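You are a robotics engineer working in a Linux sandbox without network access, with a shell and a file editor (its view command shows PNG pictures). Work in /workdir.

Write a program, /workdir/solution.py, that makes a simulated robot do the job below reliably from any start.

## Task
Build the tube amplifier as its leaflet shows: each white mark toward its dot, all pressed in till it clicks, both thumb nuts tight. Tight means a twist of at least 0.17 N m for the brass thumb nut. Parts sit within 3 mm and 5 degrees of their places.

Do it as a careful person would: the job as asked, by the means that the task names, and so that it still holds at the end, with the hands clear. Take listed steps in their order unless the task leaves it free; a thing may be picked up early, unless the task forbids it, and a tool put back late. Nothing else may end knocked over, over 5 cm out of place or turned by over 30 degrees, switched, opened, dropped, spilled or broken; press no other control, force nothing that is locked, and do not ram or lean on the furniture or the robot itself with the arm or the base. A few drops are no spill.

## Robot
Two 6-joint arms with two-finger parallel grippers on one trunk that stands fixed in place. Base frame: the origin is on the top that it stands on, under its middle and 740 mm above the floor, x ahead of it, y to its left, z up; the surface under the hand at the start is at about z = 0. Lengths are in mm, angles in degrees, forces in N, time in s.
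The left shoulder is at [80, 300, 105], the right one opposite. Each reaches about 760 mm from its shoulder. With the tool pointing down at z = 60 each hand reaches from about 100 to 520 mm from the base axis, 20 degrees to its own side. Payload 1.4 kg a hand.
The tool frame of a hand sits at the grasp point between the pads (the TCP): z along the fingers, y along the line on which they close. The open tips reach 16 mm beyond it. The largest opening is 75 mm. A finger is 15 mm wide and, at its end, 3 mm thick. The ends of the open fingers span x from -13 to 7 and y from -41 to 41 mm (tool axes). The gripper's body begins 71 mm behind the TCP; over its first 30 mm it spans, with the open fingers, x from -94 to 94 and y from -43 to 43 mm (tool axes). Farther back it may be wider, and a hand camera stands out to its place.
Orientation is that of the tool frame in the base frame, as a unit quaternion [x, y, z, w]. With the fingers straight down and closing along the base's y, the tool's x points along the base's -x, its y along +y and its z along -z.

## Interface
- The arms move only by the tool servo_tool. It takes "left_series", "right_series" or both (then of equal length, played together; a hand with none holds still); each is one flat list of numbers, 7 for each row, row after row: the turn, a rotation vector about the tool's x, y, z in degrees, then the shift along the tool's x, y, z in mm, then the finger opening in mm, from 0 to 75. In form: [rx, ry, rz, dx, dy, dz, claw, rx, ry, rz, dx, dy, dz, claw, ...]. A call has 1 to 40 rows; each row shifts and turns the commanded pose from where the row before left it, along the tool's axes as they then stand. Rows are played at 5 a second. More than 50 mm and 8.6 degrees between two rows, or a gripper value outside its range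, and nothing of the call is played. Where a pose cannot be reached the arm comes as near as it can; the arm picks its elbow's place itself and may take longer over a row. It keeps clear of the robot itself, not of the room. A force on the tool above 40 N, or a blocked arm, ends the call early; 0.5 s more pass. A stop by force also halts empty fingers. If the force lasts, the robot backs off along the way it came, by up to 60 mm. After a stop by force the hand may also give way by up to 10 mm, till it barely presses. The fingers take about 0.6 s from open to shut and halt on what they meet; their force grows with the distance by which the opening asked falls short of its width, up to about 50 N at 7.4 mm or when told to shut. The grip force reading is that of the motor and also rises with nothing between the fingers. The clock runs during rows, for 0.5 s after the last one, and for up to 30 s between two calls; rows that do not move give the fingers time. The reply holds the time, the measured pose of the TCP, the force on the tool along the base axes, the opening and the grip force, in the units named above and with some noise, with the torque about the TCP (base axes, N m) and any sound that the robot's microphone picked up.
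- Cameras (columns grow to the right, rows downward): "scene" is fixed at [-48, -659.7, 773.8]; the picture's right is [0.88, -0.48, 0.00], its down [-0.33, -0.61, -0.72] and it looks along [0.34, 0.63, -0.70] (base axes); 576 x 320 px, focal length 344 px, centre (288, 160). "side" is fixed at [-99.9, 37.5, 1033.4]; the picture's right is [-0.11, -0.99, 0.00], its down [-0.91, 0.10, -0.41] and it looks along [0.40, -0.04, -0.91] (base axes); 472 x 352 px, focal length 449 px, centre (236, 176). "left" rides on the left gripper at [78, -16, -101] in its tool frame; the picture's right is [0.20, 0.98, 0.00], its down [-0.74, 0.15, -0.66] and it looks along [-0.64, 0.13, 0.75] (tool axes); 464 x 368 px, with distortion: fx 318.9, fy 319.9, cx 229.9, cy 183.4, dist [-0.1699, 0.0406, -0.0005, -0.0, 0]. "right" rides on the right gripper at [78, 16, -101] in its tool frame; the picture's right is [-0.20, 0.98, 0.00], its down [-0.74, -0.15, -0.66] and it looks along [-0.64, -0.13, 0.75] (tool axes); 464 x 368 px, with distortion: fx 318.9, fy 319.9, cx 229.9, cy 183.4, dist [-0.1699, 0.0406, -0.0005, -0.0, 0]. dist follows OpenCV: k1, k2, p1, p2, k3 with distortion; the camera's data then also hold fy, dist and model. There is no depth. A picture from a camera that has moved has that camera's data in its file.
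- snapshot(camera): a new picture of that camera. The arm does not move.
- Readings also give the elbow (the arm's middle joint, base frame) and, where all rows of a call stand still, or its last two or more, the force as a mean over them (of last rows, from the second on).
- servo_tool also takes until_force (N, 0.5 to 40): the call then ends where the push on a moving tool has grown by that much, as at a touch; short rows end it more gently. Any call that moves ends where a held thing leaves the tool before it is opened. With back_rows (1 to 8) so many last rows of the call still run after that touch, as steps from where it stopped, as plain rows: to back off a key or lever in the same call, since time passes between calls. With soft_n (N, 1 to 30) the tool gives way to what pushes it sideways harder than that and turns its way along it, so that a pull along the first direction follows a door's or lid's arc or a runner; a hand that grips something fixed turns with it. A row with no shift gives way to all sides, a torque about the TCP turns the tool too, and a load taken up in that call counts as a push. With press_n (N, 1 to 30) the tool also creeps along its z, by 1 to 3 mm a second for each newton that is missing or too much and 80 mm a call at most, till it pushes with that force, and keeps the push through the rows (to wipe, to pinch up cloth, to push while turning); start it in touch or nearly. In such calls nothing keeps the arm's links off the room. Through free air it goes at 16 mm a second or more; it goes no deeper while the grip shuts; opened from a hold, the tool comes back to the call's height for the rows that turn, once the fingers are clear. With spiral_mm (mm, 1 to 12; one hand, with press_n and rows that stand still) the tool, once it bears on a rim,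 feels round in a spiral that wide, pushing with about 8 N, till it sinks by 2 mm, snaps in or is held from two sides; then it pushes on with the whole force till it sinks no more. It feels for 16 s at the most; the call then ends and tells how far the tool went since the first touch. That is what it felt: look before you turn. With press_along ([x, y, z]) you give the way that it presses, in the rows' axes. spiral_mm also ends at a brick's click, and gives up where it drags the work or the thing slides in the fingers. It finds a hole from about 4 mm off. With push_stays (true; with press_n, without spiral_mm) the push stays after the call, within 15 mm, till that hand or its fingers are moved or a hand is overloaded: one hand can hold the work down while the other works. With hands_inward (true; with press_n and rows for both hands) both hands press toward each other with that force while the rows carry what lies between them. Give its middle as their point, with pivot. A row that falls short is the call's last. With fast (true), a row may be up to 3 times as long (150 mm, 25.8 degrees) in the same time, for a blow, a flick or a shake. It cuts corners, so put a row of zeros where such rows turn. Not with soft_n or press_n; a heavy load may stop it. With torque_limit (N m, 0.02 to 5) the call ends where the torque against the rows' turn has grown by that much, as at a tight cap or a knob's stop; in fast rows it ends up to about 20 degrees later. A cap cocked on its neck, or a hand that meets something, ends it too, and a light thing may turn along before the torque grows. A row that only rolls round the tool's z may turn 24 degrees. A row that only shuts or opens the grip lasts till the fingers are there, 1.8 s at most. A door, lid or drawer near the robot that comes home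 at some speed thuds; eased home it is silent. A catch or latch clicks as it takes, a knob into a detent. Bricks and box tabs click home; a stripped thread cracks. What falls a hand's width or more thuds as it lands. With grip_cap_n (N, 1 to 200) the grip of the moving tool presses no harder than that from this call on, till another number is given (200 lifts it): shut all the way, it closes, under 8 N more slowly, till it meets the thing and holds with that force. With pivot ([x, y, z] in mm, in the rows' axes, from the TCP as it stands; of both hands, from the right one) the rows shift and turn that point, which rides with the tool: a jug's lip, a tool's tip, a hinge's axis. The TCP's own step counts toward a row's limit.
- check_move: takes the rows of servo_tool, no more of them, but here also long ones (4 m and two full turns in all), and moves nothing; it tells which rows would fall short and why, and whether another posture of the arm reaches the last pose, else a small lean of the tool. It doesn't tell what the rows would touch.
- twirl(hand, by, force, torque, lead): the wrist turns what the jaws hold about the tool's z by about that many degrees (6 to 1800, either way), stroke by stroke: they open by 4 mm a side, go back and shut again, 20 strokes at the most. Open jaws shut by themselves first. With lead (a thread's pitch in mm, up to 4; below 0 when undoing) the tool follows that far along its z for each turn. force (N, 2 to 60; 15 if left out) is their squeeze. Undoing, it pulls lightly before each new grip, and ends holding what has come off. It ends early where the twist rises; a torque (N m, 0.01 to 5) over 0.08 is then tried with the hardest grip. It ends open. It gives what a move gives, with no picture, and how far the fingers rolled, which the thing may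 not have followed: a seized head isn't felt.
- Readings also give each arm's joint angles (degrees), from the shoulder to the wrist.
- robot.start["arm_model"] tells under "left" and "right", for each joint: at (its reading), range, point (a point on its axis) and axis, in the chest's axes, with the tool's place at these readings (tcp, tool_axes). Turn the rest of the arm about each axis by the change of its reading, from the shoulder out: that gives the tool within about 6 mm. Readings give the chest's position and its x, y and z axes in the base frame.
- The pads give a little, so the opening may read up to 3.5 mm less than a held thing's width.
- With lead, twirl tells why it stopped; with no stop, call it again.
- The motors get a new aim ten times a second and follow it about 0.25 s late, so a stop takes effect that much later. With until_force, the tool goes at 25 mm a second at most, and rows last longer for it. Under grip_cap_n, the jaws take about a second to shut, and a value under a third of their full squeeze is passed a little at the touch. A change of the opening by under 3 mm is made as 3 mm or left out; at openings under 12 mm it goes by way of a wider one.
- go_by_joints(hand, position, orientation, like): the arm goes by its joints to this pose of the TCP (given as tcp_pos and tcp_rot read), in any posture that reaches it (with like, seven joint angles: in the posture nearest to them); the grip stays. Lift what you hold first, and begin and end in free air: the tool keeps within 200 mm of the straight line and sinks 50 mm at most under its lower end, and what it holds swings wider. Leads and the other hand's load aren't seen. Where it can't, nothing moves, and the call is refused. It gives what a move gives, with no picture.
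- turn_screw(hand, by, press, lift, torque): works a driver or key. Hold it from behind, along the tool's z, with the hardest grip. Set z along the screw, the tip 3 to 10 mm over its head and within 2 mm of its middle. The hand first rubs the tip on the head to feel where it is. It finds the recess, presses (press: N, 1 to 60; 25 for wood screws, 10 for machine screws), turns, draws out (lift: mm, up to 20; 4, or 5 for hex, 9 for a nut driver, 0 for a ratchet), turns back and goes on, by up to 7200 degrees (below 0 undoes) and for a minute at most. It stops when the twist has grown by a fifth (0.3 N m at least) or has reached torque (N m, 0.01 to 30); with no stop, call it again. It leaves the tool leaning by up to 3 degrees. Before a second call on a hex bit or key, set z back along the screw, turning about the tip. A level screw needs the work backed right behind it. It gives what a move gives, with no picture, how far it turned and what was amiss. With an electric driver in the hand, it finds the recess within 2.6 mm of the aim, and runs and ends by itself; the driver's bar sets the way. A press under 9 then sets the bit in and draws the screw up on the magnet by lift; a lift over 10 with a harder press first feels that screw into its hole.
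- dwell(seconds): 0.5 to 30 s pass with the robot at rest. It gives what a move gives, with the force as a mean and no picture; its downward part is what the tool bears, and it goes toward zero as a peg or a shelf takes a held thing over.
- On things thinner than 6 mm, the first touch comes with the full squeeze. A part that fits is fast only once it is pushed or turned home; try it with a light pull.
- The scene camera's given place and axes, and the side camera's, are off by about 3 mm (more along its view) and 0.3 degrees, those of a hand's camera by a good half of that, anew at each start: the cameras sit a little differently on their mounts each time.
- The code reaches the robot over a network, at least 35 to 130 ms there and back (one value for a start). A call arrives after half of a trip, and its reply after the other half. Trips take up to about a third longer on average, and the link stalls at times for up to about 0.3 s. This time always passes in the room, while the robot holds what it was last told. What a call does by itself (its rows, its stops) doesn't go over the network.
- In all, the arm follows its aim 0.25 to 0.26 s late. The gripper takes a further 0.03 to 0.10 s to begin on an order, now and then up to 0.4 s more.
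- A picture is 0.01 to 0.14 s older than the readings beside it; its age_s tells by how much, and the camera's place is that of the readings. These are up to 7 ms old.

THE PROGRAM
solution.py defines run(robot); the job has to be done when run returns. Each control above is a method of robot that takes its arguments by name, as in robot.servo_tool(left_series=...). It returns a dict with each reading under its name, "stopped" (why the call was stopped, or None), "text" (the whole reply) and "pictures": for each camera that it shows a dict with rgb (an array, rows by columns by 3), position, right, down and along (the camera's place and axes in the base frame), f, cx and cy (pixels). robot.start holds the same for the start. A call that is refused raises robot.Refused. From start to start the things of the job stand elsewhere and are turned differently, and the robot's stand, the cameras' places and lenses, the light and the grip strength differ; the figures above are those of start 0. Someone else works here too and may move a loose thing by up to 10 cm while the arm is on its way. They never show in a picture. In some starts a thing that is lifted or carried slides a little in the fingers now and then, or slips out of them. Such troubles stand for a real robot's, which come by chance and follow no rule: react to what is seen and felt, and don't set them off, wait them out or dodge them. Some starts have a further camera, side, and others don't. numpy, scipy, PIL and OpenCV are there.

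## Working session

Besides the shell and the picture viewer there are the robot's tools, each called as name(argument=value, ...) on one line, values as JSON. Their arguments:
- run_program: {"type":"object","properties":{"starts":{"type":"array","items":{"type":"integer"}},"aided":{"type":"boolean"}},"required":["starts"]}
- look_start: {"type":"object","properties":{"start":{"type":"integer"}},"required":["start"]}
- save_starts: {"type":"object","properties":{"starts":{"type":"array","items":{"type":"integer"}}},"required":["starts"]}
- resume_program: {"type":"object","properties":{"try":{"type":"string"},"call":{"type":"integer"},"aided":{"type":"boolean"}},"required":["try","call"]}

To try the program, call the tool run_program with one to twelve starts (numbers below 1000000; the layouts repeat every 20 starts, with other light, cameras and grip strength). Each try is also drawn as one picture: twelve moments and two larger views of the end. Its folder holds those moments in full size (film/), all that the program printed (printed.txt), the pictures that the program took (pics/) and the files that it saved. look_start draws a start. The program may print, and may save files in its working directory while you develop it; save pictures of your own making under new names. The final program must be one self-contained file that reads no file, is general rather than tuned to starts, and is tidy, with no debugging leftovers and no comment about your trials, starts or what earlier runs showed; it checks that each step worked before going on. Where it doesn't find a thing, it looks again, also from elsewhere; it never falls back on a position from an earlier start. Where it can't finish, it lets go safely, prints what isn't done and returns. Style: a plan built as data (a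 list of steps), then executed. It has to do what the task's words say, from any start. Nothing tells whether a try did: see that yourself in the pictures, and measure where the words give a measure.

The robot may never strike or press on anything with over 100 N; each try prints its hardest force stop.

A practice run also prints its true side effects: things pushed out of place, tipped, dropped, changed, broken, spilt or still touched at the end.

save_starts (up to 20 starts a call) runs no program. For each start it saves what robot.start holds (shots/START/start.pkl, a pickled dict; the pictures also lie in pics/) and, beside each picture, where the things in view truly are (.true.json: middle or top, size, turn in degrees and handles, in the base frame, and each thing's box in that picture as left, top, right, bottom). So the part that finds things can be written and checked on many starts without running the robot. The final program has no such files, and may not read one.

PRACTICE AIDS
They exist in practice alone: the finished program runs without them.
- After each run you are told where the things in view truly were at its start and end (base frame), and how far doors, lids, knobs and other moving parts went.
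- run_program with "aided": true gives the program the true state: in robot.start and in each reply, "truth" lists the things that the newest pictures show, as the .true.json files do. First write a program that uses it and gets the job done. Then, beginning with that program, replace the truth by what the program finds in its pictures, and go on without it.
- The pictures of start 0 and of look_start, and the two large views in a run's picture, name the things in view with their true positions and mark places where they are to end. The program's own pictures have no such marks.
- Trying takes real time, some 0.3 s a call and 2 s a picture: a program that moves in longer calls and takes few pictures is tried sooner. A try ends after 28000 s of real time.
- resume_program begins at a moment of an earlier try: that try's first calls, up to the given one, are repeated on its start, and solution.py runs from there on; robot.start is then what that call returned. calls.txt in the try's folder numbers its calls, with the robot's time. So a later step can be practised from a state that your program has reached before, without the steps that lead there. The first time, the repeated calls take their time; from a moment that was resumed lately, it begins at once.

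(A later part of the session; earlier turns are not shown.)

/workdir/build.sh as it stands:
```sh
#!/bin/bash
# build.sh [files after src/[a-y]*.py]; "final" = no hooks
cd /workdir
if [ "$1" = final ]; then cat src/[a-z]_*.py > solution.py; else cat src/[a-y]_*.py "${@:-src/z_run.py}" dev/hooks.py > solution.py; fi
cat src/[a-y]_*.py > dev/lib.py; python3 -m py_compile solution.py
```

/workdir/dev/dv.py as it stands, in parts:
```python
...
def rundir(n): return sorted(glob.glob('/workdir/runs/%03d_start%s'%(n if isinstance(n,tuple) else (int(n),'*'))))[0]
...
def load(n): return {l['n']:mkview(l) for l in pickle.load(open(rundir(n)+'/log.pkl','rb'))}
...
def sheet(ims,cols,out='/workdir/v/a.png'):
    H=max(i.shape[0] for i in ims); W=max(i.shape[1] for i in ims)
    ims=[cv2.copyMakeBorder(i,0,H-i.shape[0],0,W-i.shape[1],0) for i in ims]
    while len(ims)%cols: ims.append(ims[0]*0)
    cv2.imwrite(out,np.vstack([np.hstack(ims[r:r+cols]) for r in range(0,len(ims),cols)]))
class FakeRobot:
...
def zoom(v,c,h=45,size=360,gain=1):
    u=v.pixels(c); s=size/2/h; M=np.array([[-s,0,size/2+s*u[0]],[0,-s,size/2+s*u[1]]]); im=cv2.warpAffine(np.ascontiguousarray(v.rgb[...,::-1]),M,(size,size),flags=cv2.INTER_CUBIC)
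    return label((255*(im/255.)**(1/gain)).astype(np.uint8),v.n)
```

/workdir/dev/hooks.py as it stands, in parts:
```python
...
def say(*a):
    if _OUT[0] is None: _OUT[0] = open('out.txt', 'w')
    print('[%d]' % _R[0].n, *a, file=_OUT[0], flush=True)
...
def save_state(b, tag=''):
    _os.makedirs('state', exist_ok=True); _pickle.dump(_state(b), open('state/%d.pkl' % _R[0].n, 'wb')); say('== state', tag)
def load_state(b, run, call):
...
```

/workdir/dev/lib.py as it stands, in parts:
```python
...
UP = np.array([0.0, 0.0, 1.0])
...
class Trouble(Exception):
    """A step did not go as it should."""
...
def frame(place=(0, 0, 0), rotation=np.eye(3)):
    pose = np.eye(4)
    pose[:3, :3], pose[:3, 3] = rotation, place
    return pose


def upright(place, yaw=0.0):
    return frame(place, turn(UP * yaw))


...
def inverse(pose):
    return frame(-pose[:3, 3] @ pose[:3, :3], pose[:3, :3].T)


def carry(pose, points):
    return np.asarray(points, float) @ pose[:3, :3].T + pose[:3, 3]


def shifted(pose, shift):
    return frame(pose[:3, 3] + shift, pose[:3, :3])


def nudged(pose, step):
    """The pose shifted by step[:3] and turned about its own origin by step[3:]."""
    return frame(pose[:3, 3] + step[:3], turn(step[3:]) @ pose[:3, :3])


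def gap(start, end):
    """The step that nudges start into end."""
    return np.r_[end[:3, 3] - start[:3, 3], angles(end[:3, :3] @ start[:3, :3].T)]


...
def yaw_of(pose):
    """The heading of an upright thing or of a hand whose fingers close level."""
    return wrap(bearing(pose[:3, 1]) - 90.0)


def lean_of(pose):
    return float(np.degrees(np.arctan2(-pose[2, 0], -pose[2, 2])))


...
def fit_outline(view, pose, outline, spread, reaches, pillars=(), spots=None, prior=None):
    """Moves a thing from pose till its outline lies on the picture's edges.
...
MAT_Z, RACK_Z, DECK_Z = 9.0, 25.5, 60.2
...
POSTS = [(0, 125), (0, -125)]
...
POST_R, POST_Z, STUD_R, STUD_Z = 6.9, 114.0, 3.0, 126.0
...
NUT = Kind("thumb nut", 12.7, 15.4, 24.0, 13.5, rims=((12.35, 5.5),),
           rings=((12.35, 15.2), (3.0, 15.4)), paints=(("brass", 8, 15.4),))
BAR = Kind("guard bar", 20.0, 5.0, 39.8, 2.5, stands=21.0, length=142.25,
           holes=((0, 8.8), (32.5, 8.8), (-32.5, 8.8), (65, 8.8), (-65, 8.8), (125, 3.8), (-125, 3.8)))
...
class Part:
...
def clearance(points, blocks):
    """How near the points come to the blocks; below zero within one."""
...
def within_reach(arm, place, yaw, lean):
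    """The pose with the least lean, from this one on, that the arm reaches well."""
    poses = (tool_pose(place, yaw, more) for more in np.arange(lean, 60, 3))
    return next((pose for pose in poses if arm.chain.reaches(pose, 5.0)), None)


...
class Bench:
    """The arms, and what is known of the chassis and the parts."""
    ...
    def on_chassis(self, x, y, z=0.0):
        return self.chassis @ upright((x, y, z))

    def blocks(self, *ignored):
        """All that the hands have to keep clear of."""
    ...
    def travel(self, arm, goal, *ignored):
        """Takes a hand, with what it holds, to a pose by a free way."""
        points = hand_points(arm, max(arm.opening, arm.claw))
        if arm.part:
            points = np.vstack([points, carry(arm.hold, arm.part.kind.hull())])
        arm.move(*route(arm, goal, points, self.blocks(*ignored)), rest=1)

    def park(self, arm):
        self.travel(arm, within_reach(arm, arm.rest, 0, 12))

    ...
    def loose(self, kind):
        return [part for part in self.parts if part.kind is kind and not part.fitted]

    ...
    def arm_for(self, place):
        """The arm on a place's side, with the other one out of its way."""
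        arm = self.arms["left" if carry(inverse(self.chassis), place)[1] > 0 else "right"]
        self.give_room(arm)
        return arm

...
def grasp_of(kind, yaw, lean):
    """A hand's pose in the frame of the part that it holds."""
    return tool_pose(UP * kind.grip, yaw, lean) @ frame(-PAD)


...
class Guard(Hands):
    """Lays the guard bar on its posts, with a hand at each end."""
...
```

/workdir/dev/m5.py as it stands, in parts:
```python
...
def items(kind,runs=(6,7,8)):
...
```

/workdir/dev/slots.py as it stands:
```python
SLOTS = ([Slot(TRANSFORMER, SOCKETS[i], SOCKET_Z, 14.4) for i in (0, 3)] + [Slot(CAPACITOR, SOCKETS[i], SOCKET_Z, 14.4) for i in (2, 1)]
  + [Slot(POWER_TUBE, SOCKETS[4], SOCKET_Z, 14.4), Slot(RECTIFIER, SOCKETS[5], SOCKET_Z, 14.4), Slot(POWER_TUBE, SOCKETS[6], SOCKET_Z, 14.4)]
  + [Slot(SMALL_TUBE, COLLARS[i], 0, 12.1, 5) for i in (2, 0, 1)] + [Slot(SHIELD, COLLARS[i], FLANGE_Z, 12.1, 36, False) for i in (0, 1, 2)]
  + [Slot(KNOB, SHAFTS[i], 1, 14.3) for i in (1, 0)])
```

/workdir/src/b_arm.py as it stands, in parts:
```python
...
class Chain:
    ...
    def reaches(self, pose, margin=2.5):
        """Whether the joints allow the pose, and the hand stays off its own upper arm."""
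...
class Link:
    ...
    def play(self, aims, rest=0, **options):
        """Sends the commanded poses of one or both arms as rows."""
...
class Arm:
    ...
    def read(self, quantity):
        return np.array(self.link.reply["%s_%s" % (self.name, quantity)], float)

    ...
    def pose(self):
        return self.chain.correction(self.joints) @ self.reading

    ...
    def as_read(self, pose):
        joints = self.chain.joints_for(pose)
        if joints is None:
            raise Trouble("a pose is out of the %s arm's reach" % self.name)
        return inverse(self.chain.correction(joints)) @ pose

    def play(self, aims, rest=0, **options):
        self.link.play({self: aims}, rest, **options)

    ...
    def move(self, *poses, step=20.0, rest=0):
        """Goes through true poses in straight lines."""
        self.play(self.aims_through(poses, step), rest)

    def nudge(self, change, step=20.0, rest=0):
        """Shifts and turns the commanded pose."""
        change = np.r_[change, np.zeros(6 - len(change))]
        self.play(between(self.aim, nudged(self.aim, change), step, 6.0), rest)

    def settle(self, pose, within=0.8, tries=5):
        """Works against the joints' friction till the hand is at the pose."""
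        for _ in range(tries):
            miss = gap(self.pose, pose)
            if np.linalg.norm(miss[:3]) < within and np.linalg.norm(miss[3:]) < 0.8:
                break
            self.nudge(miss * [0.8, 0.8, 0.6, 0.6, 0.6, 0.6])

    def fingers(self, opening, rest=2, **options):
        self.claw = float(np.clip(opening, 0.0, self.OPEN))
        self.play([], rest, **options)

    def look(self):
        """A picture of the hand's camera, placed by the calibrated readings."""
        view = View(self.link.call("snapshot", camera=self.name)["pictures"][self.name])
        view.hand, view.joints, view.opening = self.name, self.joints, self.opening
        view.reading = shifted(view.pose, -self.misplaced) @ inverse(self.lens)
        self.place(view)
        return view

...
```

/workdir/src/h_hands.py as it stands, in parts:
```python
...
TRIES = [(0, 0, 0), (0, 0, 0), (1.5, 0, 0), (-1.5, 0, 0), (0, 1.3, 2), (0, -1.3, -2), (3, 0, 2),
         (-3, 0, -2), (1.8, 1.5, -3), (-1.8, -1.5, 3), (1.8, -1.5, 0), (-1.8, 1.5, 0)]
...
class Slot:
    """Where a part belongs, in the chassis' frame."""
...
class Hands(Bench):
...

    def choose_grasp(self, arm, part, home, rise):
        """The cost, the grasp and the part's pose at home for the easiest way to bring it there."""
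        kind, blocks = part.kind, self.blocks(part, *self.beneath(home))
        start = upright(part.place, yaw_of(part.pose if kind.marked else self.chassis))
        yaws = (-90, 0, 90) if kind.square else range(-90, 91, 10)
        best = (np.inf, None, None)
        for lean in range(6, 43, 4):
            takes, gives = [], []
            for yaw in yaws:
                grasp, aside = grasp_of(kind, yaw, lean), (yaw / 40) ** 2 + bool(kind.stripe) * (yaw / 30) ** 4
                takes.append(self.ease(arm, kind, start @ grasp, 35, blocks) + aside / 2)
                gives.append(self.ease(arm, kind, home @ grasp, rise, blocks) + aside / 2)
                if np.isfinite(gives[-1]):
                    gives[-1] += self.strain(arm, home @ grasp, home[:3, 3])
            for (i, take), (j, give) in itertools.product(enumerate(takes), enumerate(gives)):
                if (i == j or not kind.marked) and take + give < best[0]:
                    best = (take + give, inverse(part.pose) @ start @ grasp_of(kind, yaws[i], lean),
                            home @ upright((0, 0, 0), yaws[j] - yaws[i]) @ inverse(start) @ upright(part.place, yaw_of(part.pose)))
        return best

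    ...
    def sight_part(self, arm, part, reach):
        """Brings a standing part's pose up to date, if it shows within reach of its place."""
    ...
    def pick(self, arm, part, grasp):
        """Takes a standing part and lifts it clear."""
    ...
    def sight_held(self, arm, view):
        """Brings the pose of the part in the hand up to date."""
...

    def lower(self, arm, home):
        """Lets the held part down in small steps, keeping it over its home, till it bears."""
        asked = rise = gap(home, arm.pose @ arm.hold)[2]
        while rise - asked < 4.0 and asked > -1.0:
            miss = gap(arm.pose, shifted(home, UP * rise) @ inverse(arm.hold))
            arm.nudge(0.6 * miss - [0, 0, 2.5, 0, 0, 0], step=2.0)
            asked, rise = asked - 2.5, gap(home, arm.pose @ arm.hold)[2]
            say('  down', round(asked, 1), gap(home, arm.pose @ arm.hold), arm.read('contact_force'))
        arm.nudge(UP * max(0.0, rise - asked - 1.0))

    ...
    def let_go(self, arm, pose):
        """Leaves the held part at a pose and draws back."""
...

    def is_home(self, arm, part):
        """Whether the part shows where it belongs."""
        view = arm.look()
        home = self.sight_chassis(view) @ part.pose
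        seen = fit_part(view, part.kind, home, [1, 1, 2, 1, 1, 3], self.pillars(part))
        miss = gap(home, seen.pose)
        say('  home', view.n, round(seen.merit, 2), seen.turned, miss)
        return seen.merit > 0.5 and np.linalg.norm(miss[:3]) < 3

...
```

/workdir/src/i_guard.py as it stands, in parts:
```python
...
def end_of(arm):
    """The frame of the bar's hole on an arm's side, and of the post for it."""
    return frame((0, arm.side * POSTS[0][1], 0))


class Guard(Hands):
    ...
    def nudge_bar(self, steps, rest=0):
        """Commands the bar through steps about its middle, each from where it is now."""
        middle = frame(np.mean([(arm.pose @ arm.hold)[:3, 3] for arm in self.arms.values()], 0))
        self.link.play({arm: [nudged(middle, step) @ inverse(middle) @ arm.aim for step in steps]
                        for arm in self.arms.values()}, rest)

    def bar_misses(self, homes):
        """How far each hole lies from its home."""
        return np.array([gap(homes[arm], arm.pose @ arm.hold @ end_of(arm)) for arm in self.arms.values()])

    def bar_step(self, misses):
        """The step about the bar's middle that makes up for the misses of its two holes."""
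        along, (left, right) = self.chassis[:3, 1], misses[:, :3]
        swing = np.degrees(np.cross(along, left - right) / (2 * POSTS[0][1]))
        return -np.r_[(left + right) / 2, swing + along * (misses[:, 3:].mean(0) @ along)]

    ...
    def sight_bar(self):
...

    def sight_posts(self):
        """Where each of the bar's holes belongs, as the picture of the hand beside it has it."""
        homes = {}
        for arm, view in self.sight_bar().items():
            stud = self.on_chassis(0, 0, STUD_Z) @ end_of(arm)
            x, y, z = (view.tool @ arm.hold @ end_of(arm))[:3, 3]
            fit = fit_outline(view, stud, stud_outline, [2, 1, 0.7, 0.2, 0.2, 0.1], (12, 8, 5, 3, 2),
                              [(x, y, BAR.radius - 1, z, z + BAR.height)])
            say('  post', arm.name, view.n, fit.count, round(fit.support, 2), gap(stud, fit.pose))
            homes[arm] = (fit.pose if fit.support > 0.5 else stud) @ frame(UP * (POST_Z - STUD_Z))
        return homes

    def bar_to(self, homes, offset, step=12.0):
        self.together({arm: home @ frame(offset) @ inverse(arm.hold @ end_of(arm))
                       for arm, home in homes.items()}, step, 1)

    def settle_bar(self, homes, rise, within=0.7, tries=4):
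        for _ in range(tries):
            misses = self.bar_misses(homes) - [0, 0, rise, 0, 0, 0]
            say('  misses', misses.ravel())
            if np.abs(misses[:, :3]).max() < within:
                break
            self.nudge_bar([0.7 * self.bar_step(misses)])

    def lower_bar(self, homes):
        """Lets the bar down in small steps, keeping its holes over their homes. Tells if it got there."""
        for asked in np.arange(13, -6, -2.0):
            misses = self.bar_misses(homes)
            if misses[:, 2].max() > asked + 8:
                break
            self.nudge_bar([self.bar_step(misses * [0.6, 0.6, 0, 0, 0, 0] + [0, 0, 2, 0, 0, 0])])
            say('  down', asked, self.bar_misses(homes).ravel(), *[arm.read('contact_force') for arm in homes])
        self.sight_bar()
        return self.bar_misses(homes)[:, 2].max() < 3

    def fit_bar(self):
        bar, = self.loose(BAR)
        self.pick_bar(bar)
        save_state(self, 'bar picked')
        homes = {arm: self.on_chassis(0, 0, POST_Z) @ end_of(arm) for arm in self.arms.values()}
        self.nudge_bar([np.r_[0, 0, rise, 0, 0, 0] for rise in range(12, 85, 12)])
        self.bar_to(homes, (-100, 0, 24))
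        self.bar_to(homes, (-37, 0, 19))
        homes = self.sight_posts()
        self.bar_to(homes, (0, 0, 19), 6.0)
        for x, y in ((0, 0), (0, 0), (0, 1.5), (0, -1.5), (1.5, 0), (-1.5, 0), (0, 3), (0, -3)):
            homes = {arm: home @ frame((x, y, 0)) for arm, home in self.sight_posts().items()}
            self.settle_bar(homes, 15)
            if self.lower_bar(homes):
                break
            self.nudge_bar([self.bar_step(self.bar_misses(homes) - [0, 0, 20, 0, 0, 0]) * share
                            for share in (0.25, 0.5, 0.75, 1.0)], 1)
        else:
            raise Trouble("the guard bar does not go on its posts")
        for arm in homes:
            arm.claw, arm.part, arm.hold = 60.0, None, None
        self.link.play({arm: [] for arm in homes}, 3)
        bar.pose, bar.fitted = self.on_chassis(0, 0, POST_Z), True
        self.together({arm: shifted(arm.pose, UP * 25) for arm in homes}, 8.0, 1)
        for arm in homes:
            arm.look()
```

```bash
cd /workdir && ./p <<'E'
cut('src/i_guard.py','    def sight_posts','    def bar_to','''    def sight_stud(self, view, post, pillars):
        """A post's pose at its shoulder as a picture has it, near a known one; or None."""
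        stud = post @ frame(UP * (STUD_Z - POST_Z))
        fit = max((fit_outline(view, shifted(stud, aside * view.pose[:3, 0]), stud_outline,
                               [2, 2, 0.7, 0.2, 0.2, 0.1], (8, 5, 3, 2), pillars, prior=stud)
                   for aside in (0, 2.5, -2.5, 5, -5)), key=lambda fit: fit.count)
        say('  post', view.hand, view.n, fit.count, round(fit.support, 2), gap(stud, fit.pose))
        return fit.pose @ frame(UP * (POST_Z - STUD_Z)) if fit.support > 0.6 else None

    def sight_posts(self, homes):
        """Brings up to date where the bar's holes belong."""
        for arm, view in self.sight_bar().items():
            x, y, z = (view.tool @ arm.hold @ end_of(arm))[:3, 3]
            post = self.sight_stud(view, homes[arm], [(x, y, BAR.radius - 1, z, z + BAR.height)])
            homes[arm] = homes[arm] if post is None else post

''')
cut('src/i_guard.py','        homes = self.sight_posts()','''            self.nudge_bar([self.bar_step(self.bar_misses(homes) - [0, 0, 20''','''        self.sight_posts(homes)
        self.bar_to(homes, (0, 0, 19), 6.0)
        for x, y in ((0, 0), (0, 0), (0, 1.5), (0, -1.5), (1.5, 0), (-1.5, 0), (0, 3), (0, -3)):
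            self.sight_posts(homes)
            targets = {arm: home @ frame((x, y, 0)) for arm, home in homes.items()}
            self.settle_bar(targets, 15)
            if self.lower_bar(targets):
                break
''')
sub('src/i_guard.py','np.arange(13, -6, -2.0)','np.arange(13, -4, -2.0)')
S=pickle.load(open(rundir(27)+'/state/692.pkl','rb')); B=Bench(FakeRobot(2)); B.chassis=S['bench']['chassis']
for h,a in B.arms.items():
    a.chain.errors=S['arms'][h]['errors']
    for lean in (14,18,22,26,30,34):
        r=[]
        for rise in (0,20):
            P=B.on_chassis(0,125*a.side,119+rise); ok=[y for y in range(-150,151,5) if a.chain.reaches(P@grasp_of(NUT,y,lean),3)]
            r.append(ok and (min(ok),max(ok),len(ok)*5))
        print(h,lean,r)
E
```

```text
left 14 [(-55, -15, 45), []]
left 18 [(-80, 10, 95), (-55, -15, 45)]
left 22 [(-85, 20, 110), (-75, 5, 85)]
left 26 [(-90, 25, 120), (-80, 15, 100)]
left 30 [(-95, 30, 130), (-90, 20, 115)]
left 34 [(-100, 30, 135), (-90, 25, 120)]
right 14 [(-5, 55, 65), []]
right 18 [(-20, 75, 100), (0, 55, 60)]
right 22 [(-30, 80, 115), (-15, 70, 90)]
right 26 [(-35, 85, 125), (-25, 75, 105)]
right 30 [(-35, 90, 130), (-30, 80, 115)]
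right 34 [(-40, 90, 135), (-30, 85, 120)]
```

```bash
cd /workdir && ./p <<'E'
sub('src/h_hands.py','def choose_grasp(self, arm, part, home, rise):','def choose_grasp(self, arm, part, home, rise, least_lean=6):')
sub('src/h_hands.py','for lean in range(6, 43, 4):','for lean in range(least_lean, 43, 4):')
E
cat > dev/y4.py <<'E'
def nut_truth(c):
    ts=[t for t in _R[0].truth if 'nut' in t['name']]
    t=min(ts,key=lambda t:np.linalg.norm(np.array(t['centre'])-c),default=None)
    return t and (t['centre'],t['yaw'],t['tilt'],t['foot_top_z'])
def run(robot):
    b = Guard(robot)
    run_, call, first = map(int, open('/workdir/dev/resume.txt').read().split()); load_state(b, run_, call)
    arm = b.arms['right']; home = b.on_chassis(0, -125, 119); c = home[:3, 3]
    nut = min(b.loose(NUT), key=lambda p: np.linalg.norm(p.place - c))
    cost, grasp, goal = b.choose_grasp(arm, nut, home, 20, 28)
    say(cost, yaw_of(nut.pose @ grasp), lean_of(grasp))
    b.pick(arm, nut, grasp); save_state(b, 'nut picked')
    at = lambda post, yaw, rise: post @ upright((0, 0, 5 + rise), yaw - yaw_of(inverse(arm.hold))) @ inverse(arm.hold)
    post = b.on_chassis(0, -125, POST_Z)
    yaws = [y for y in range(-150, 151, 5) if arm.chain.reaches(at(post, y, 14), 3)]; say(yaws)
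    hi, lo = max(yaws), min(yaws)
    b.travel(arm, at(post, hi - 10, 26))
    for yaw, rise in ((hi, 16), (hi, 12), (hi, 10)):
        view = arm.look(); b.sight_held(arm, view)
        x, y, z = post[:3, 3]
        seen = b.sight_stud(view, post, [(x, y, 19, z, z + 5), Part(NUT, view.tool @ arm.hold).pillar]); post = post if seen is None else seen
        arm.move(at(post, yaw, rise), step=6); arm.settle(at(post, yaw, rise))
    arm.look(); say(nut_truth(c)); save_state(b, 'nut hovers')
    hand = at(post, hi, 0)
    for k in range(5):
        miss = gap(arm.pose, at(post, hi, 0)); arm.nudge(miss * [.6, .6, 0, .6, .6, .6] - [0, 0, 2, 0, 0, 0], step=2.0)
        say('down', gap(hand, arm.pose), arm.read('contact_force')); arm.look(); say(nut_truth(c))
    save_state(b, 'nut down')
    off = gap(arm.as_read(hand), arm.aim)
    for yaw in range(hi - 20, lo - 1, -20):
        arm.play([nudged(arm.as_read(at(post, y, 0)), off) for y in np.linspace(yaw + 20, yaw, 4)[1:]])
        say('turn', yaw, gap(at(post, yaw, 0), arm.pose), arm.read('contact_force'), arm.read('wrist_torque') * 100, b.link.sounds); arm.look(); say(nut_truth(c))
    save_state(b, 'nut turned')
    for k in range(3):
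        arm.nudge(UP * 4); say('up', gap(at(post, yaw, 0), arm.pose), arm.read('contact_force')); arm.look(); say(nut_truth(c))
E
echo "27 692 0" > dev/resume.txt; ./build.sh dev/slots.py dev/y4.py
```

```text
(no output)
```

resume_program(try="027_start2", call=692, aided=true)

```text
start 2: the program ran to its end; ended at 890 s after 58 calls; force stops 0; side effects: tube nut0 is still touched; picture: runs/028_start2/film.png
truly, at the start (base frame, mm): amplifier chassis middle [357.0, -28.0, 97.0], turned -91.0 degrees; guard bar middle [205.0, -25.0, 24.0], turned -91.0 degrees; output transformer middle [427.0, 349.0, 47.0], turned -74.0 degrees; can capacitor middle [426.0, 274.0, 49.0], turned -88.0 degrees; red-based power tube middle [425.0, 199.0, 58.0], turned -102.0 degrees; control knob middle [272.0, 352.0, 20.0], turned -116.0 degrees; output transformer middle [417.0, -332.0, 47.0], turned -69.0 degrees; can capacitor middle [416.0, -407.0, 49.0], turned -83.0 degrees; red-based power tube middle [418.0, -257.0, 58.0], turned -97.0 degrees; control knob middle [261.0, -404.0, 20.0], turned -111.0 degrees; black-based rectifier tube middle [343.0, -255.0, 64.0], turned -64.0 degrees; small tube middle [350.0, 201.0, 37.0], turned -78.0 degrees; tube shield middle [271.0, 277.0, 36.0], turned -92.0 degrees; small tube middle [351.0, 276.0, 37.0], turned -106.0 degrees; tube shield middle [262.0, -329.0, 36.0], turned -120.0 degrees; small tube middle [342.0, -330.0, 37.0], turned -73.0 degrees
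truly, at the end (base frame, mm): amplifier chassis middle [356.0, -28.0, 97.0], turned -91.0 degrees; guard bar middle [359.0, -29.0, 177.0], turned -91.0 degrees; output transformer middle [420.0, 86.0, 96.0], turned -90.0 degrees; can capacitor middle [419.0, 11.0, 98.0], turned -91.0 degrees; red-based power tube middle [360.0, 37.0, 107.0], turned -91.0 degrees; control knob middle [297.0, 98.0, 72.0], turned -91.0 degrees; output transformer middle [416.0, -144.0, 96.0], turned -91.0 degrees; can capacitor middle [418.0, -69.0, 98.0], turned -91.0 degrees; red-based power tube middle [357.0, -93.0, 107.0], turned -91.0 degrees; control knob middle [292.0, -152.0, 72.0], turned -91.0 degrees; black-based rectifier tube middle [358.0, -28.0, 113.0], turned -92.0 degrees; tube shield middle [297.0, -26.0, 93.0], turned -92.0 degrees; tube shield middle [296.0, -83.0, 93.0], turned -140.0 degrees; tube shield middle [298.0, 30.0, 93.0], turned -68.0 degrees; brass thumb nut middle [356.0, -153.0, 192.0], turned 80.0 degrees; brass thumb nut middle [203.0, -253.0, 17.0], turned 89.0 degrees
```

```bash
cd /workdir && cut -c1-200 runs/028_start2/out.txt; ./p <<'E'
V=load(28); ims=[]
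for n,v in V.items():
    ims.append(zoom(v,carry(v.tool,[1,0,14]),75,300,1.2))
sheet(ims[:24],6)
E
```

```text
[692] 27.871254959230345 -10.935069602688657 28.00437378668002
[694]   seen 1.0 [ 1.5  0.4 -0.5  0.   0.  -0. ]
[696]   seen 1.0 [ 1.2 -0.4 -0.7  0.   0.  -0. ]
[702]   held 702 0.97 [ 0.2 -0.1  0.1 -0.   0.   0. ]
[702] == state nut picked
[702] [-30, -25, -20, -15, -10, -5, 0, 5, 10, 15, 20, 25, 30, 35, 40, 45, 50, 55, 60, 65, 70, 75, 80, 85]
[704]   held 704 1.0 [ 0.2 -0.2  0.1 -0.   0.2  0. ]
[704]   post right 704 26 0.81 [ 1.2 -1.8 -0.5 -0.  -0.   0. ]
[711]   held 711 0.9 [ 0.3 -0.2  0.1  0.   0.2 -0. ]
[711]   post right 711 28 0.9 [ 1.2 -0.4 -0.5  0.  -0.   0. ]
[718]   held 718 0.97 [ 0.2 -0.2  0.1 -0.   0.   0. ]
[718]   post right 718 22 1.0 [ 0.5  1.7  0.  -0.  -0.   0. ]
[724] None
[724] == state nut hovers
[725] down [ 0.5  0.6 10.4 -0.2 -0.2  0.2] [-0.5 -0.2 -0.5]
[726] None
[727] down [-1.6  0.4  6.6 -0.   0.3  0.2] [5.5 0.  3.6]
[728] ([355.0, -157.0, 194.0], -177.0, 0, [186.0, 201.0])
[729] down [-0.1 -0.5  5.5  0.   0.3  0.1] [0.8 0.1 2.5]
[730] ([355.0, -157.0, 193.0], -177.0, 0, [185.0, 201.0])
[731] down [-0.7  0.4  5.5  0.3 -0.3 -0. ] [-0.7 -0.8  0. ]
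[732] ([355.0, -157.0, 193.0], -177.0, 1, [185.0, 201.0])
[733] down [-0.5 -0.5  5.6  0.3 -0.6 -0.2] [1.5 0.8 4. ]
[734] ([355.0, -157.0, 193.0], -177.0, 1, [185.0, 201.0])
[734] == state nut down
[735] turn 65 [-1.5  0.1  5.6  0.7 -0.2 -0.1] [1.8 0.8 3.7] [1. 8. 4.] []
[736] None
[737] turn 45 [-0.8  0.5  5.8  0.4 -0.3 -0.2] [3.6 0.1 7.3] [ 0. 11.  9.] []
[738] None
[739] turn 25 [ 0.6  0.6  5.1  0.8 -0.5  0.4] [-2.  -0.9 -2.7] [-30.   5.  11.] []
[740] ([356.0, -153.0, 192.0], 123.0, 0, [185.0, 200.0])
[741] turn 5 [-0.3  0.4  4.9  0.5 -0.7  0.6] [-2.4 -1.9 -1.2] [-15.   0.   8.] []
[742] ([356.0, -153.0, 192.0], 103.0, 0, [185.0, 200.0])
[743] turn -15 [-1.  -0.3  4.9  0.2 -0.3  0.1] [-3.  -3.1 -2.4] [  7. -12.   7.] []
[744] ([356.0, -153.0, 192.0], 83.0, 0, [185.0, 200.0])
[744] == state nut turned
[745] up [-0.9 -0.2  5.2 -0.1 -0.1  0.3] [-0.8 -1.4 -1.7]
[746] ([356.0, -153.0, 192.0], 82.0, 0, [185.0, 200.0])
[747] up [-0.6 -0.3  5.5 -0.5  0.5  0.3] [-1.2 -1.4 -4.2]
[748] ([356.0, -153.0, 192.0], 81.0, 0, [185.0, 200.0])
[749] up [-0.5 -0.1  5.9 -0.7  1.1  0.2] [-1.8 -2.  -6.8]
[750] ([356.0, -153.0, 192.0], 80.0, 0, [185.0, 200.0])
[750] real 85 cpu 3
```

View /workdir/v/a.png

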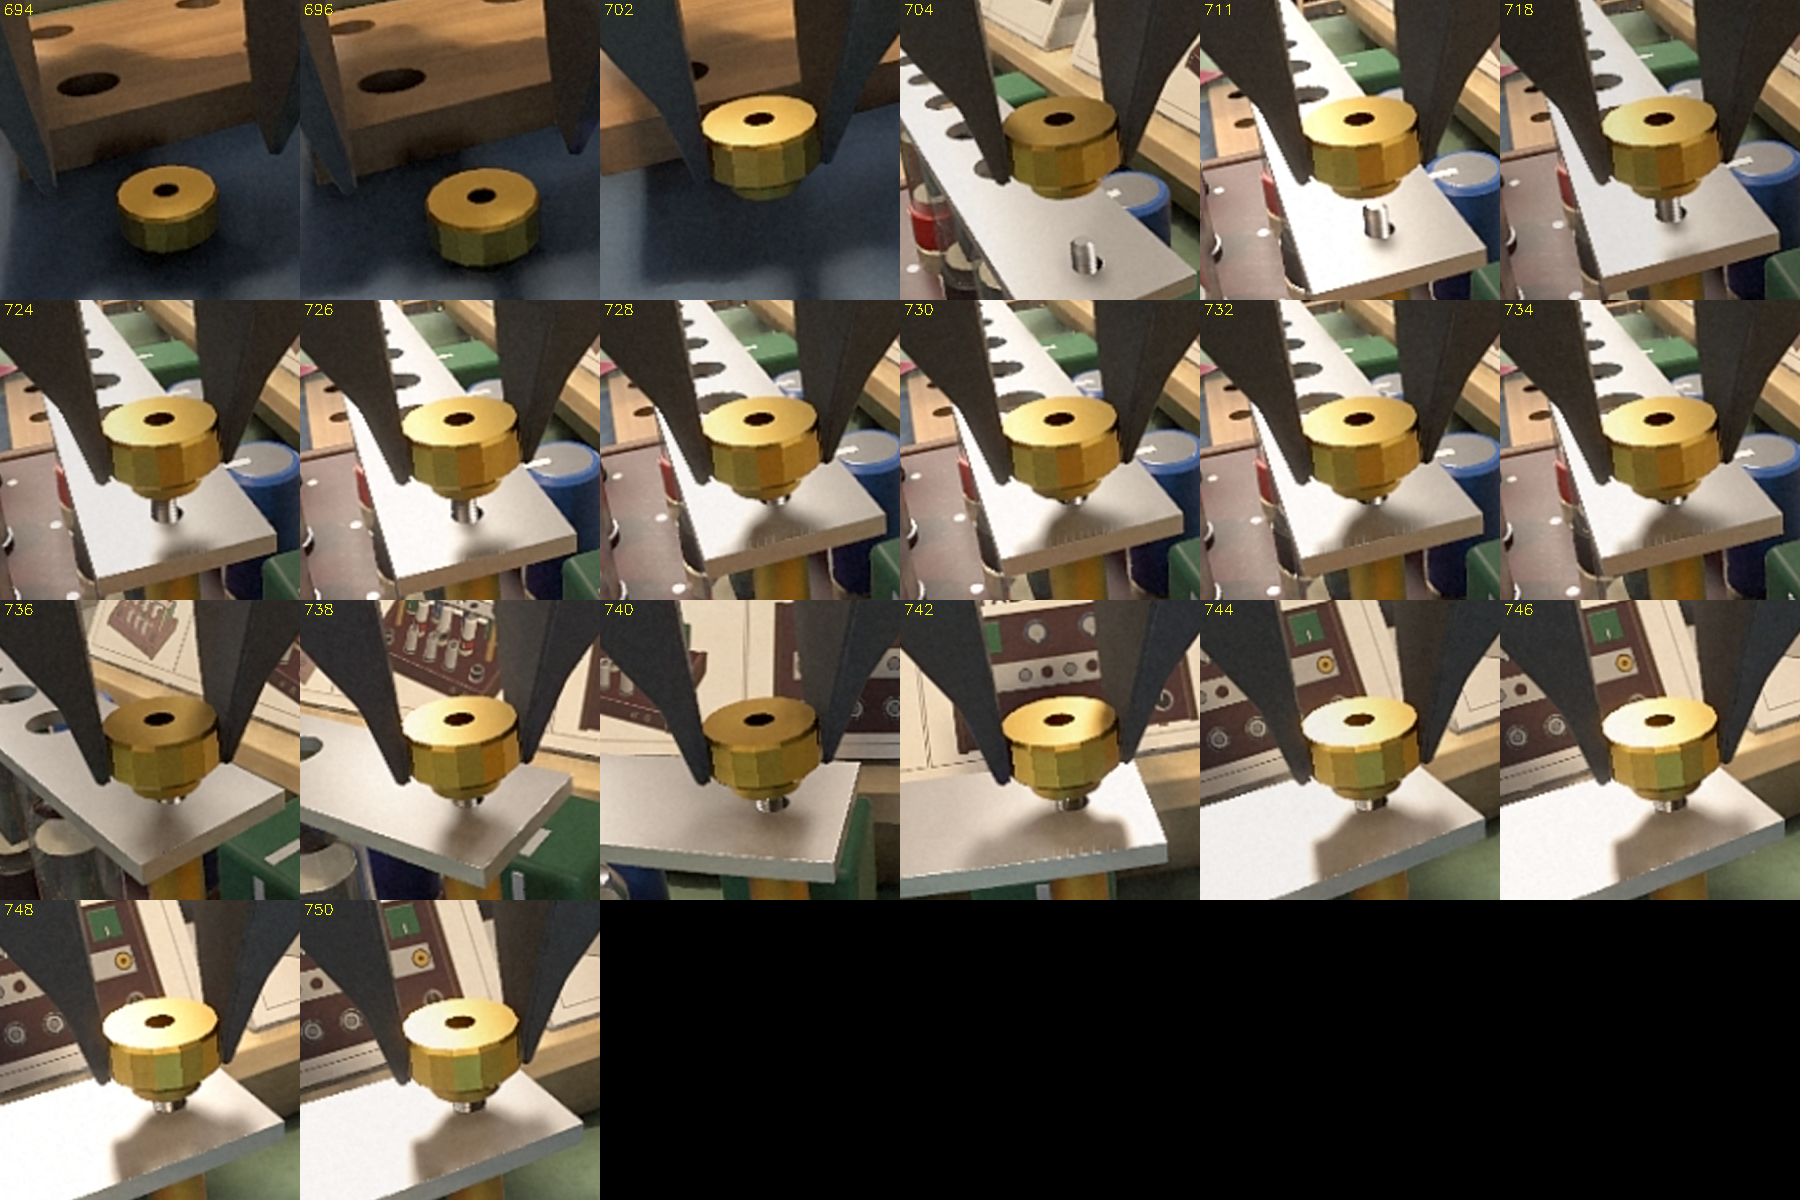

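```bash
cd /workdir && cat > src/j_nuts.py <<'E'
# ---------------------------------------------------------------- the thumb nuts

# The twist in N m at which a nut counts as tight, well over the 0.17 that is asked for.
TIGHT = 0.26


class Builder(Guard):
    """Screws the thumb nuts on. The wrist can't stand over a post, so it swings round it."""

    def sweep(self, arm, hand):
        """The yaws, clockwise, through which an arm can swing a hand whose pose goes by its yaw."""
        yaws = [yaw for yaw in range(150, -151, -5) if arm.chain.reaches(hand(yaw), 3.0)]
        if len(yaws) < 12 or yaws[0] - yaws[-1] > 5 * len(yaws):
            raise Trouble("the %s hand has no room to turn a nut" % arm.name)
        return yaws

    def swing(self, arm, hand, yaws, **options):
        """Swings the hand round the nut, keeping what its aim is off the first pose."""
        off = gap(arm.as_read(hand(yaws[0])), arm.aim)
        steps = np.linspace(yaws[0], yaws[-1], int(abs(yaws[0] - yaws[-1]) / 8.2) + 2)
        arm.play([nudged(arm.as_read(hand(yaw)), off) for yaw in steps[1:]], **options)

    def start_nut(self, arm, slot):
        """Sets the held nut on its stud and turns it till a light pull shows that the thread has caught."""
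        def hand(yaw, rise):
            spin = yaw - yaw_of(inverse(arm.hold))
            return post @ upright((x, y, BAR.height + rise), spin) @ inverse(arm.hold)

        post, x, y = self.on_chassis(*slot.place, POST_Z), 0, 0
        yaws = self.sweep(arm, lambda yaw: hand(yaw, 16))
        self.travel(arm, hand(yaws[3], 25))
        for x, y, _ in TRIES:
            for rise in (16, 10):
                view = arm.look()
                self.sight_held(arm, view)
                bar = (*post[:2, 3], BAR.radius - 1, post[2, 3], post[2, 3] + BAR.height)
                seen = self.sight_stud(view, post, [bar, Part(NUT, view.tool @ arm.hold).pillar])
                post = post if seen is None else seen
                arm.move(hand(yaws[0], rise), step=6)
                arm.settle(hand(yaws[0], rise), 1.0, 3)
            self.lower(arm, hand(yaws[0], 0) @ arm.hold, 5.0)
            self.swing(arm, lambda yaw: hand(yaw, 6), yaws)
            low = arm.pose[2, 3]
            arm.nudge(UP * 11, step=4)
            say('  pulled', arm.pose[2, 3] - low, arm.read('contact_force'))
            if arm.pose[2, 3] - low < 2.5:
                arm.nudge(UP * -7, step=4)
                return
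            arm.move(hand(yaws[-1], 16), step=4)
            self.swing(arm, lambda yaw: hand(yaw, 16), yaws[::-1])
        raise Trouble("the %s does not catch" % slot)

    def tighten(self, arm, nut, slot):
        """Turns a nut that has caught, stroke by stroke, till it is down and resists."""
        def hand(yaw):
            place = upright(nut.place, yaw_of(self.chassis))
            return place @ grasp_of(NUT, yaw, lean) @ frame((0, -arm.middle, 0))

        lean, seat = lean_of(arm.pose), self.on_chassis(*slot.place, slot.seat)[2, 3]
        yaws, resisted = self.sweep(arm, hand), 0
        for stroke_ in range(45):
            arm.fingers(NUT.width + 16, 2)
            now = yaw_of(arm.pose) - yaw_of(self.chassis)
            arm.move(hand(now), step=5)
            self.swing(arm, hand, [now, yaws[0]], rest=1)
            if not self.sight_part(arm, nut, 5):
                raise Trouble("the %s is not on its stud" % slot)
            say('  nut', stroke_, gap(self.on_chassis(*slot.place, slot.seat), nut.pose)[:3], nut_truth(nut.place))
            if resisted >= 2 and nut.place[2] < seat + 2:
                return
            arm.settle(hand(yaws[0]), 1.5, 2)
            arm.fingers(0, 3)
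            try:
                self.swing(arm, hand, yaws, torque_limit=TIGHT)
                resisted = 0
            except Stopped as stop:
                resisted += 1
                say('  stop', stop, yaws[0] - yaw_of(arm.pose) + yaw_of(self.chassis))
            say('  turned', arm.read('wrist_torque') * 100, arm.read('contact_force'), self.link.sounds)
        raise Trouble("the %s does not get tight" % slot)

    def hand_over(self, nut):
        """Sets a nut down in front of the chassis, where both arms reach it."""
        arm = self.arm_for(nut.place)
        spots = [self.on_chassis(-150, y, MAT_Z - DECK_Z) for y in (0, 45, -45)]
        spot = max(spots, key=lambda spot: min(40, clearance(spot[None, :3, 3] + UP * 5, self.blocks(nut)[1:])))
        _, grasp, goal = self.choose_grasp(arm, nut, spot, 30)
        self.pick(arm, nut, grasp)
        self.set_down(arm, goal)

    def fit_nut(self, slot):
        home = self.on_chassis(*slot.place, slot.seat)
        nut = min(self.loose(NUT), key=lambda part: np.linalg.norm(part.place - home[:3, 3]))
        if np.sign(slot.place[1]) * carry(inverse(self.chassis), nut.place)[1] < -100:
            self.hand_over(nut)
        arm = self.arm_for(home[:3, 3])
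        _, grasp, _ = self.choose_grasp(arm, nut, home, 20, 28)
        self.pick(arm, nut, grasp)
        self.start_nut(arm, slot)
        nut.pose, nut.fitted, arm.part, arm.hold = upright((arm.pose @ arm.hold)[:3, 3]), True, None, None
        save_state(self, 'caught')
        self.tighten(arm, nut, slot)
        arm.move(within_reach(arm, arm.pose[:3, 3] + UP * 25, yaw_of(arm.pose), lean_of(arm.pose)), step=8)


E
./p <<'E'
sub('src/h_hands.py','''    def lower(self, arm, home):
        """Lets the held part down in small steps, keeping it over its home, till it bears."""''','''    def lower(self, arm, home, weight=1.0):
        """Lets the held part down in small steps, keeping it over its home, till it bears.

        The hand's aim is then left by weight below where the hand is.
        """''')
sub('src/h_hands.py','rise - asked - 1.0))','rise - asked - weight))')
sub('src/h_hands.py','''    def is_home(self''','''    def set_down(self, arm, pose):
        """Stands the held part on a free place."""
        self.travel(arm, shifted(pose, UP * 25) @ inverse(arm.hold))
        self.sight_held(arm, arm.look())
        arm.move(shifted(pose, UP * 6) @ inverse(arm.hold), step=6)
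        self.lower(arm, shifted(pose, UP * -5))
        self.let_go(arm, pose)

    def is_home(self''')
E
cat >> dev/hooks.py <<'E'
def nut_truth(c):
    ts = [t for t in _R[0].truth or [] if 'nut' in t['name'] and np.linalg.norm(np.array(t['centre']) - c) < 30]
    return ts and (ts[0]['centre'], ts[0]['yaw'], ts[0]['foot_top_z'])
E
cat > dev/y4.py <<'E'
def run(robot):
    b = Builder(robot)
    run_, call, first = map(int, open('/workdir/dev/resume.txt').read().split()); load_state(b, run_, call)
    for i in (1, 0):
        b.fit_nut(Slot(NUT, POSTS[i], 119, 7)); save_state(b, 'nut')
    for a in b.arms.values(): b.park(a)
E
./build.sh dev/slots.py dev/y4.py
```

```text
(no output)
```

resume_program(try="027_start2", call=692, aided=true)

```text
start 2: the program ran to its end; ended at 1463 s after 392 calls; force stops 0; side effects: none; picture: runs/029_start2/film.png
truly, at the start (base frame, mm): amplifier chassis middle [357.0, -28.0, 97.0], turned -91.0 degrees; guard bar middle [205.0, -25.0, 24.0], turned -91.0 degrees; output transformer middle [427.0, 349.0, 47.0], turned -74.0 degrees; can capacitor middle [426.0, 274.0, 49.0], turned -88.0 degrees; red-based power tube middle [425.0, 199.0, 58.0], turned -102.0 degrees; control knob middle [272.0, 352.0, 20.0], turned -116.0 degrees; output transformer middle [417.0, -332.0, 47.0], turned -69.0 degrees; can capacitor middle [416.0, -407.0, 49.0], turned -83.0 degrees; red-based power tube middle [418.0, -257.0, 58.0], turned -97.0 degrees; control knob middle [261.0, -404.0, 20.0], turned -111.0 degrees; black-based rectifier tube middle [343.0, -255.0, 64.0], turned -64.0 degrees; small tube middle [350.0, 201.0, 37.0], turned -78.0 degrees; tube shield middle [271.0, 277.0, 36.0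], turned -92.0 degrees; small tube middle [351.0, 276.0, 37.0], turned -106.0 degrees; tube shield middle [262.0, -329.0, 36.0], turned -120.0 degrees; small tube middle [342.0, -330.0, 37.0], turned -73.0 degrees
truly, at the end (base frame, mm): amplifier chassis middle [356.0, -27.0, 97.0], turned -91.0 degrees; guard bar middle [357.0, -28.0, 176.0], turned -91.0 degrees; output transformer middle [420.0, 87.0, 96.0], turned -90.0 degrees; can capacitor middle [419.0, 12.0, 98.0], turned -91.0 degrees; red-based power tube middle [359.0, 38.0, 107.0], turned -91.0 degrees; control knob middle [296.0, 99.0, 72.0], turned -91.0 degrees; output transformer middle [417.0, -143.0, 96.0], turned -91.0 degrees; can capacitor middle [418.0, -68.0, 98.0], turned -91.0 degrees; red-based power tube middle [357.0, -92.0, 107.0], turned -91.0 degrees; control knob middle [293.0, -151.0, 72.0], turned -91.0 degrees; black-based rectifier tube middle [358.0, -27.0, 113.0], turned -92.0 degrees; tube shield middle [297.0, -26.0, 93.0], turned -92.0 degrees; tube shield middle [296.0, -83.0, 93.0], turned -139.0 degrees; tube shield middle [297.0, 30.0, 93.0], turned -68.0 degrees; brass thumb nut middle [357.0, -152.0, 186.0], turned 167.0 degrees; brass thumb nut middle [360.0, 98.0, 186.0], turned -177.0 degrees
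```

```bash
cd /workdir && grep -v "held\|seen\|down" runs/029_start2/out.txt | cut -c1-170; grep -i "torque\|twist" runs/029_start2/io.txt | grep -v "g [0-9.]* [0-9.]*$" | cut -c1-330; cat runs/029_start2/printed.txt | tail -5
```

```text
[704]   post right 704 27 0.84 [ 0.1 -1.3 -0.5  0.   0.   0. ]
[709]   post right 709 22 0.88 [ 2.5  0.7 -0.   0.  -0.   0. ]
[720]   pulled 0.3111171635593166 [-3.1 -3.4 -9. ]
[721] == state caught
[725]   nut 0 [3.8 2.3 4.6] ([356.0, -153.0, 192.0], 62.0, [185.0, 200.0])
[728]   turned [ 12. -19.   8.] [-3.5 -3.2 -0.3] []
[732]   nut 1 [3.5 2.2 4.4] []
[736]   turned [11.  1.  9.] [2.7 1.2 4.2] []
[740]   nut 2 [3.6 2.  4. ] []
[744]   turned [ 38. -30.  12.] [-5.2 -4.8 -0.2] []
[748]   nut 3 [3.4 2.4 3.9] []
[751]   turned [ 22. -19.   3.] [-3.  -3.5 -0.1] []
[755]   nut 4 [3.4 1.9 3.6] []
[759]   turned [9. 1. 5.] [-2.9 -2.8  0.7] []
[763]   nut 5 [3.4 2.7 3.1] ([356.0, -153.0, 191.0], -172.0, [183.0, 198.0])
[766]   turned [ 39. -35.  11.] [-5.2 -5.9  0.8] []
[770]   nut 6 [3.7 2.  2.7] []
[774]   turned [ 20. -23.   9.] [-4.  -4.7  0.8] []
[778]   nut 7 [3.5 2.1 2.4] []
[782]   turned [26. 12.  6.] [ 3.9 -0.2  0.3] []
[786]   nut 8 [3.5 2.  2.1] []
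[790]   turned [23. -7.  1.] [-4.1 -3.2 -0.5] []
[794]   nut 9 [3.5 2.4 1.5] []
[798]   turned [18. -3.  6.] [-3.4 -3.6  0.4] []
[802]   nut 10 [3.4 2.5 1.3] []
[806]   turned [15. -5.  8.] [-1.5 -2.3  0.3] []
[810]   nut 11 [3.5 1.9 1.1] []
[814]   turned [ 6. -8.  1.] [-2.5 -0.8  0.2] []
[818]   nut 12 [4.  2.9 0.1] ([357.0, -153.0, 188.0], 77.0, [181.0, 196.0])
[822]   turned [17.  9.  4.] [-2.  -3.7  1.6] []
[826]   nut 13 [ 3.8  2.5 -0.1] []
[830]   turned [ 33. -28.   5.] [-3.3 -5.  -0.2] []
[834]   nut 14 [ 3.9  2.7 -0.4] []
[838]   turned [ 29. -12.   7.] [-3.9 -3.5  0.3] []
[842]   nut 15 [ 3.7  3.4 -0.5] ([357.0, -153.0, 187.0], 119.0, [180.0, 195.0])
[846]   turned [ 22. -10.   2.] [-2.7 -3.3  0. ] []
[850]   nut 16 [ 4.   3.1 -1.1] []
[854]   turned [ 31. -20.   7.] [-3.7 -3.9 -0.8] []
[858]   nut 17 [ 3.8  3.  -1.3] ([357.0, -153.0, 187.0], -75.0, [179.0, 194.0])
[862]   stop stopped in row 15 (right hand): the torque grew by the amount asked; the commanded pose is now the measured one 115.83939329728213
[862]   turned [-2.  6. -6.] [3.1 2.  2.5] []
[866]   nut 18 [ 3.7  3.4 -1.5] ([357.0, -153.0, 186.0], 169.0, [179.0, 194.0])
[868]   stop stopped in row 3 (right hand): the torque grew by the amount asked; the commanded pose is now the measured one 6.1437161751093186
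[868]   turned [ 6. -4. -4.] [-0.8  0.3  0.7] []
[872]   nut 19 [ 4.1  3.1 -1.6] ([357.0, -153.0, 186.0], 166.0, [179.0, 194.0])
[873] == state nut
[907]   post left 907 24 0.83 [ 0.7  0.8 -0.   0.1  0.  -0. ]
[911]   post left 911 20 0.62 [-1.2 -1.2 -0.2 -0.  -0.  -0. ]
[922]   pulled 0.552009194832408 [-4.1  0.5 -6.3]
[923] == state caught
[927]   nut 0 [2.4 1.6 5.3] ([360.0, 98.0, 192.0], 109.0, [185.0, 200.0])
[931]   turned [-12. -40.   6.] [-7.7  0.8 -6.1] []
[935]   nut 1 [1.7 1.2 5.2] ([360.0, 98.0, 192.0], -3.0, [184.0, 199.0])
[939]   turned [  8. -28.   5.] [-0.2 -2.2 -0.9] []
[943]   nut 2 [1.9 1.  4.9] ([360.0, 98.0, 192.0], -119.0, [184.0, 199.0])
[946]   turned [-6. -8.  7.] [-4.3 -0.7 -4.7] []
[950]   nut 3 [1.7 1.3 4.4] ([360.0, 98.0, 191.0], 132.0, [184.0, 199.0])
[953]   turned [ -5. -15.   4.] [-1.6  0.   0. ] []
[957]   nut 4 [1.9 1.3 4.3] ([360.0, 98.0, 191.0], 16.0, [183.0, 198.0])
[960]   turned [ -5. -15.   2.] [-0.7 -1.1 -0.4] []
[964]   nut 5 [1.9 1.5 4.1] ([360.0, 98.0, 191.0], -93.0, [183.0, 198.0])
[968]   turned [ 2. -9.  9.] [-5.7  0.  -4.9] []
[972]   nut 6 [1.9 1.1 3.4] ([360.0, 98.0, 190.0], 151.0, [183.0, 198.0])
[976]   turned [ -2. -37.   4.] [-6.2  0.7 -5.8] []
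[980]   nut 7 [2.2 1.7 3.3] ([360.0, 98.0, 190.0], 42.0, [183.0, 198.0])
[984]   turned [-20. -35.   1.] [ 1.  -0.5  0.5] []
[988]   nut 8 [1.9 1.2 2.9] ([360.0, 98.0, 190.0], -75.0, [182.0, 197.0])
[992]   turned [ 10. -38.  10.] [-7.9  0.6 -5.7] []
[996]   nut 9 [2.1 1.6 2.3] ([360.0, 98.0, 189.0], 176.0, [182.0, 197.0])
[999]   turned [ -2. -25.   8.] [-6.7 -1.1 -3.9] []
[1003]   nut 10 [2.4 1.5 2.1] ([360.0, 98.0, 189.0], 61.0, [182.0, 197.0])
[1006]   turned [ -2. -13.  11.] [-6.8  0.2 -5.3] []
[1010]   nut 11 [2.3 1.5 1.7] ([360.0, 98.0, 189.0], -48.0, [181.0, 196.0])
[1014]   turned [11. -4.  8.] [ 0.3 -2.9  0.7] []
[1018]   nut 12 [3.  2.7 1.5] ([360.0, 98.0, 188.0], -163.0, [181.0, 196.0])
[1022]   turned [ 17. -18.   9.] [ 1.6 -3.1  0.7] []
[1026]   nut 13 [2.7 2.4 1.3] ([360.0, 98.0, 188.0], 95.0, [181.0, 196.0])
[1030]   turned [ 10. -35.   6.] [-3.2 -3.1 -1.2] []
[1034]   nut 14 [2.6 1.8 0.8] ([360.0, 98.0, 188.0], -14.0, [180.0, 195.0])
[1038]   turned [11. -1.  6.] [-0.7 -2.2 -0.4] []
[1042]   nut 15 [2.4 1.8 0.4] ([360.0, 98.0, 188.0], -129.0, [180.0, 195.0])
[1046]   turned [ -4. -38.   3.] [-8.4 -0.1 -6.4] []
[1050]   nut 16 [2.6 1.8 0.3] ([360.0, 98.0, 187.0], 129.0, [180.0, 195.0])
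[1054]   turned [-11. -41.   7.] [-6.3  0.9 -5.4] []
[1058]   nut 17 [2.3 1.8 0.2] ([360.0, 98.0, 187.0], 17.0, [179.0, 194.0])
[1062]   turned [-16. -44.   0.] [-7.6  1.1 -6.4] []
[1066]   nut 18 [ 2.6  2.1 -0.2] ([360.0, 98.0, 187.0], -85.0, [179.0, 194.0])
[1070]   stop stopped in row 15 (left hand): the torque grew by the amount asked; the commanded pose is now the measured one 110.46761580626325
[1070]   turned [  2.   3. -13.] [ 3.4 -0.4  2.5] []
[1074]   nut 19 [ 2.7  2.2 -0.3] ([360.0, 98.0, 186.0], -177.0, [179.0, 194.0])
[1077]   stop stopped in row 2 (left hand): the torque grew by the amount asked; the commanded pose is now the measured one 2.3174562170048603
[1077]   turned [-13.  -9.  -6.] [-1.6  2.6 -0.7] []
[1081]   nut 20 [ 2.5  2.  -0.4] ([360.0, 98.0, 186.0], -177.0, [179.0, 194.0])
[1082] == state nut
[1084] real 1321 cpu 17
862 1108.3 servo right 15 {'torque_limit': 0.26} [356.4, -155.2, 196.3] F [3.1, 2.0, 2.5] M [-0.02, 0.06, -0.06] g 24.8 52.2 stopped in row 15 (right hand): the torque grew by the amount asked; the commanded pose is now the measured one
868 1116.8 servo right 15 {'torque_limit': 0.26} [358.4, -154.7, 197.4] F [-0.8, 0.3, 0.7] M [0.06, -0.04, -0.04] g 23.0 51.9 stopped in row 3 (right hand): the torque grew by the amount asked; the commanded pose is now the measured one
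1070 1444.4 servo left 15 {'torque_limit': 0.26} [361.7, 96.1, 201.1] F [3.4, -0.4, 2.5] M [0.02, 0.03, -0.13] g 23.0 51.5 stopped in row 15 (left hand): the torque grew by the amount asked; the commanded pose is now the measured one
1077 1453.6 servo left 15 {'torque_limit': 0.26} [361.0, 98.8, 198.1] F [-1.6, 2.6, -0.7] M [-0.13, -0.09, -0.06] g 24.8 52.2 stopped in row 2 (left hand): the torque grew by the amount asked; the commanded pose is now the measured one
```

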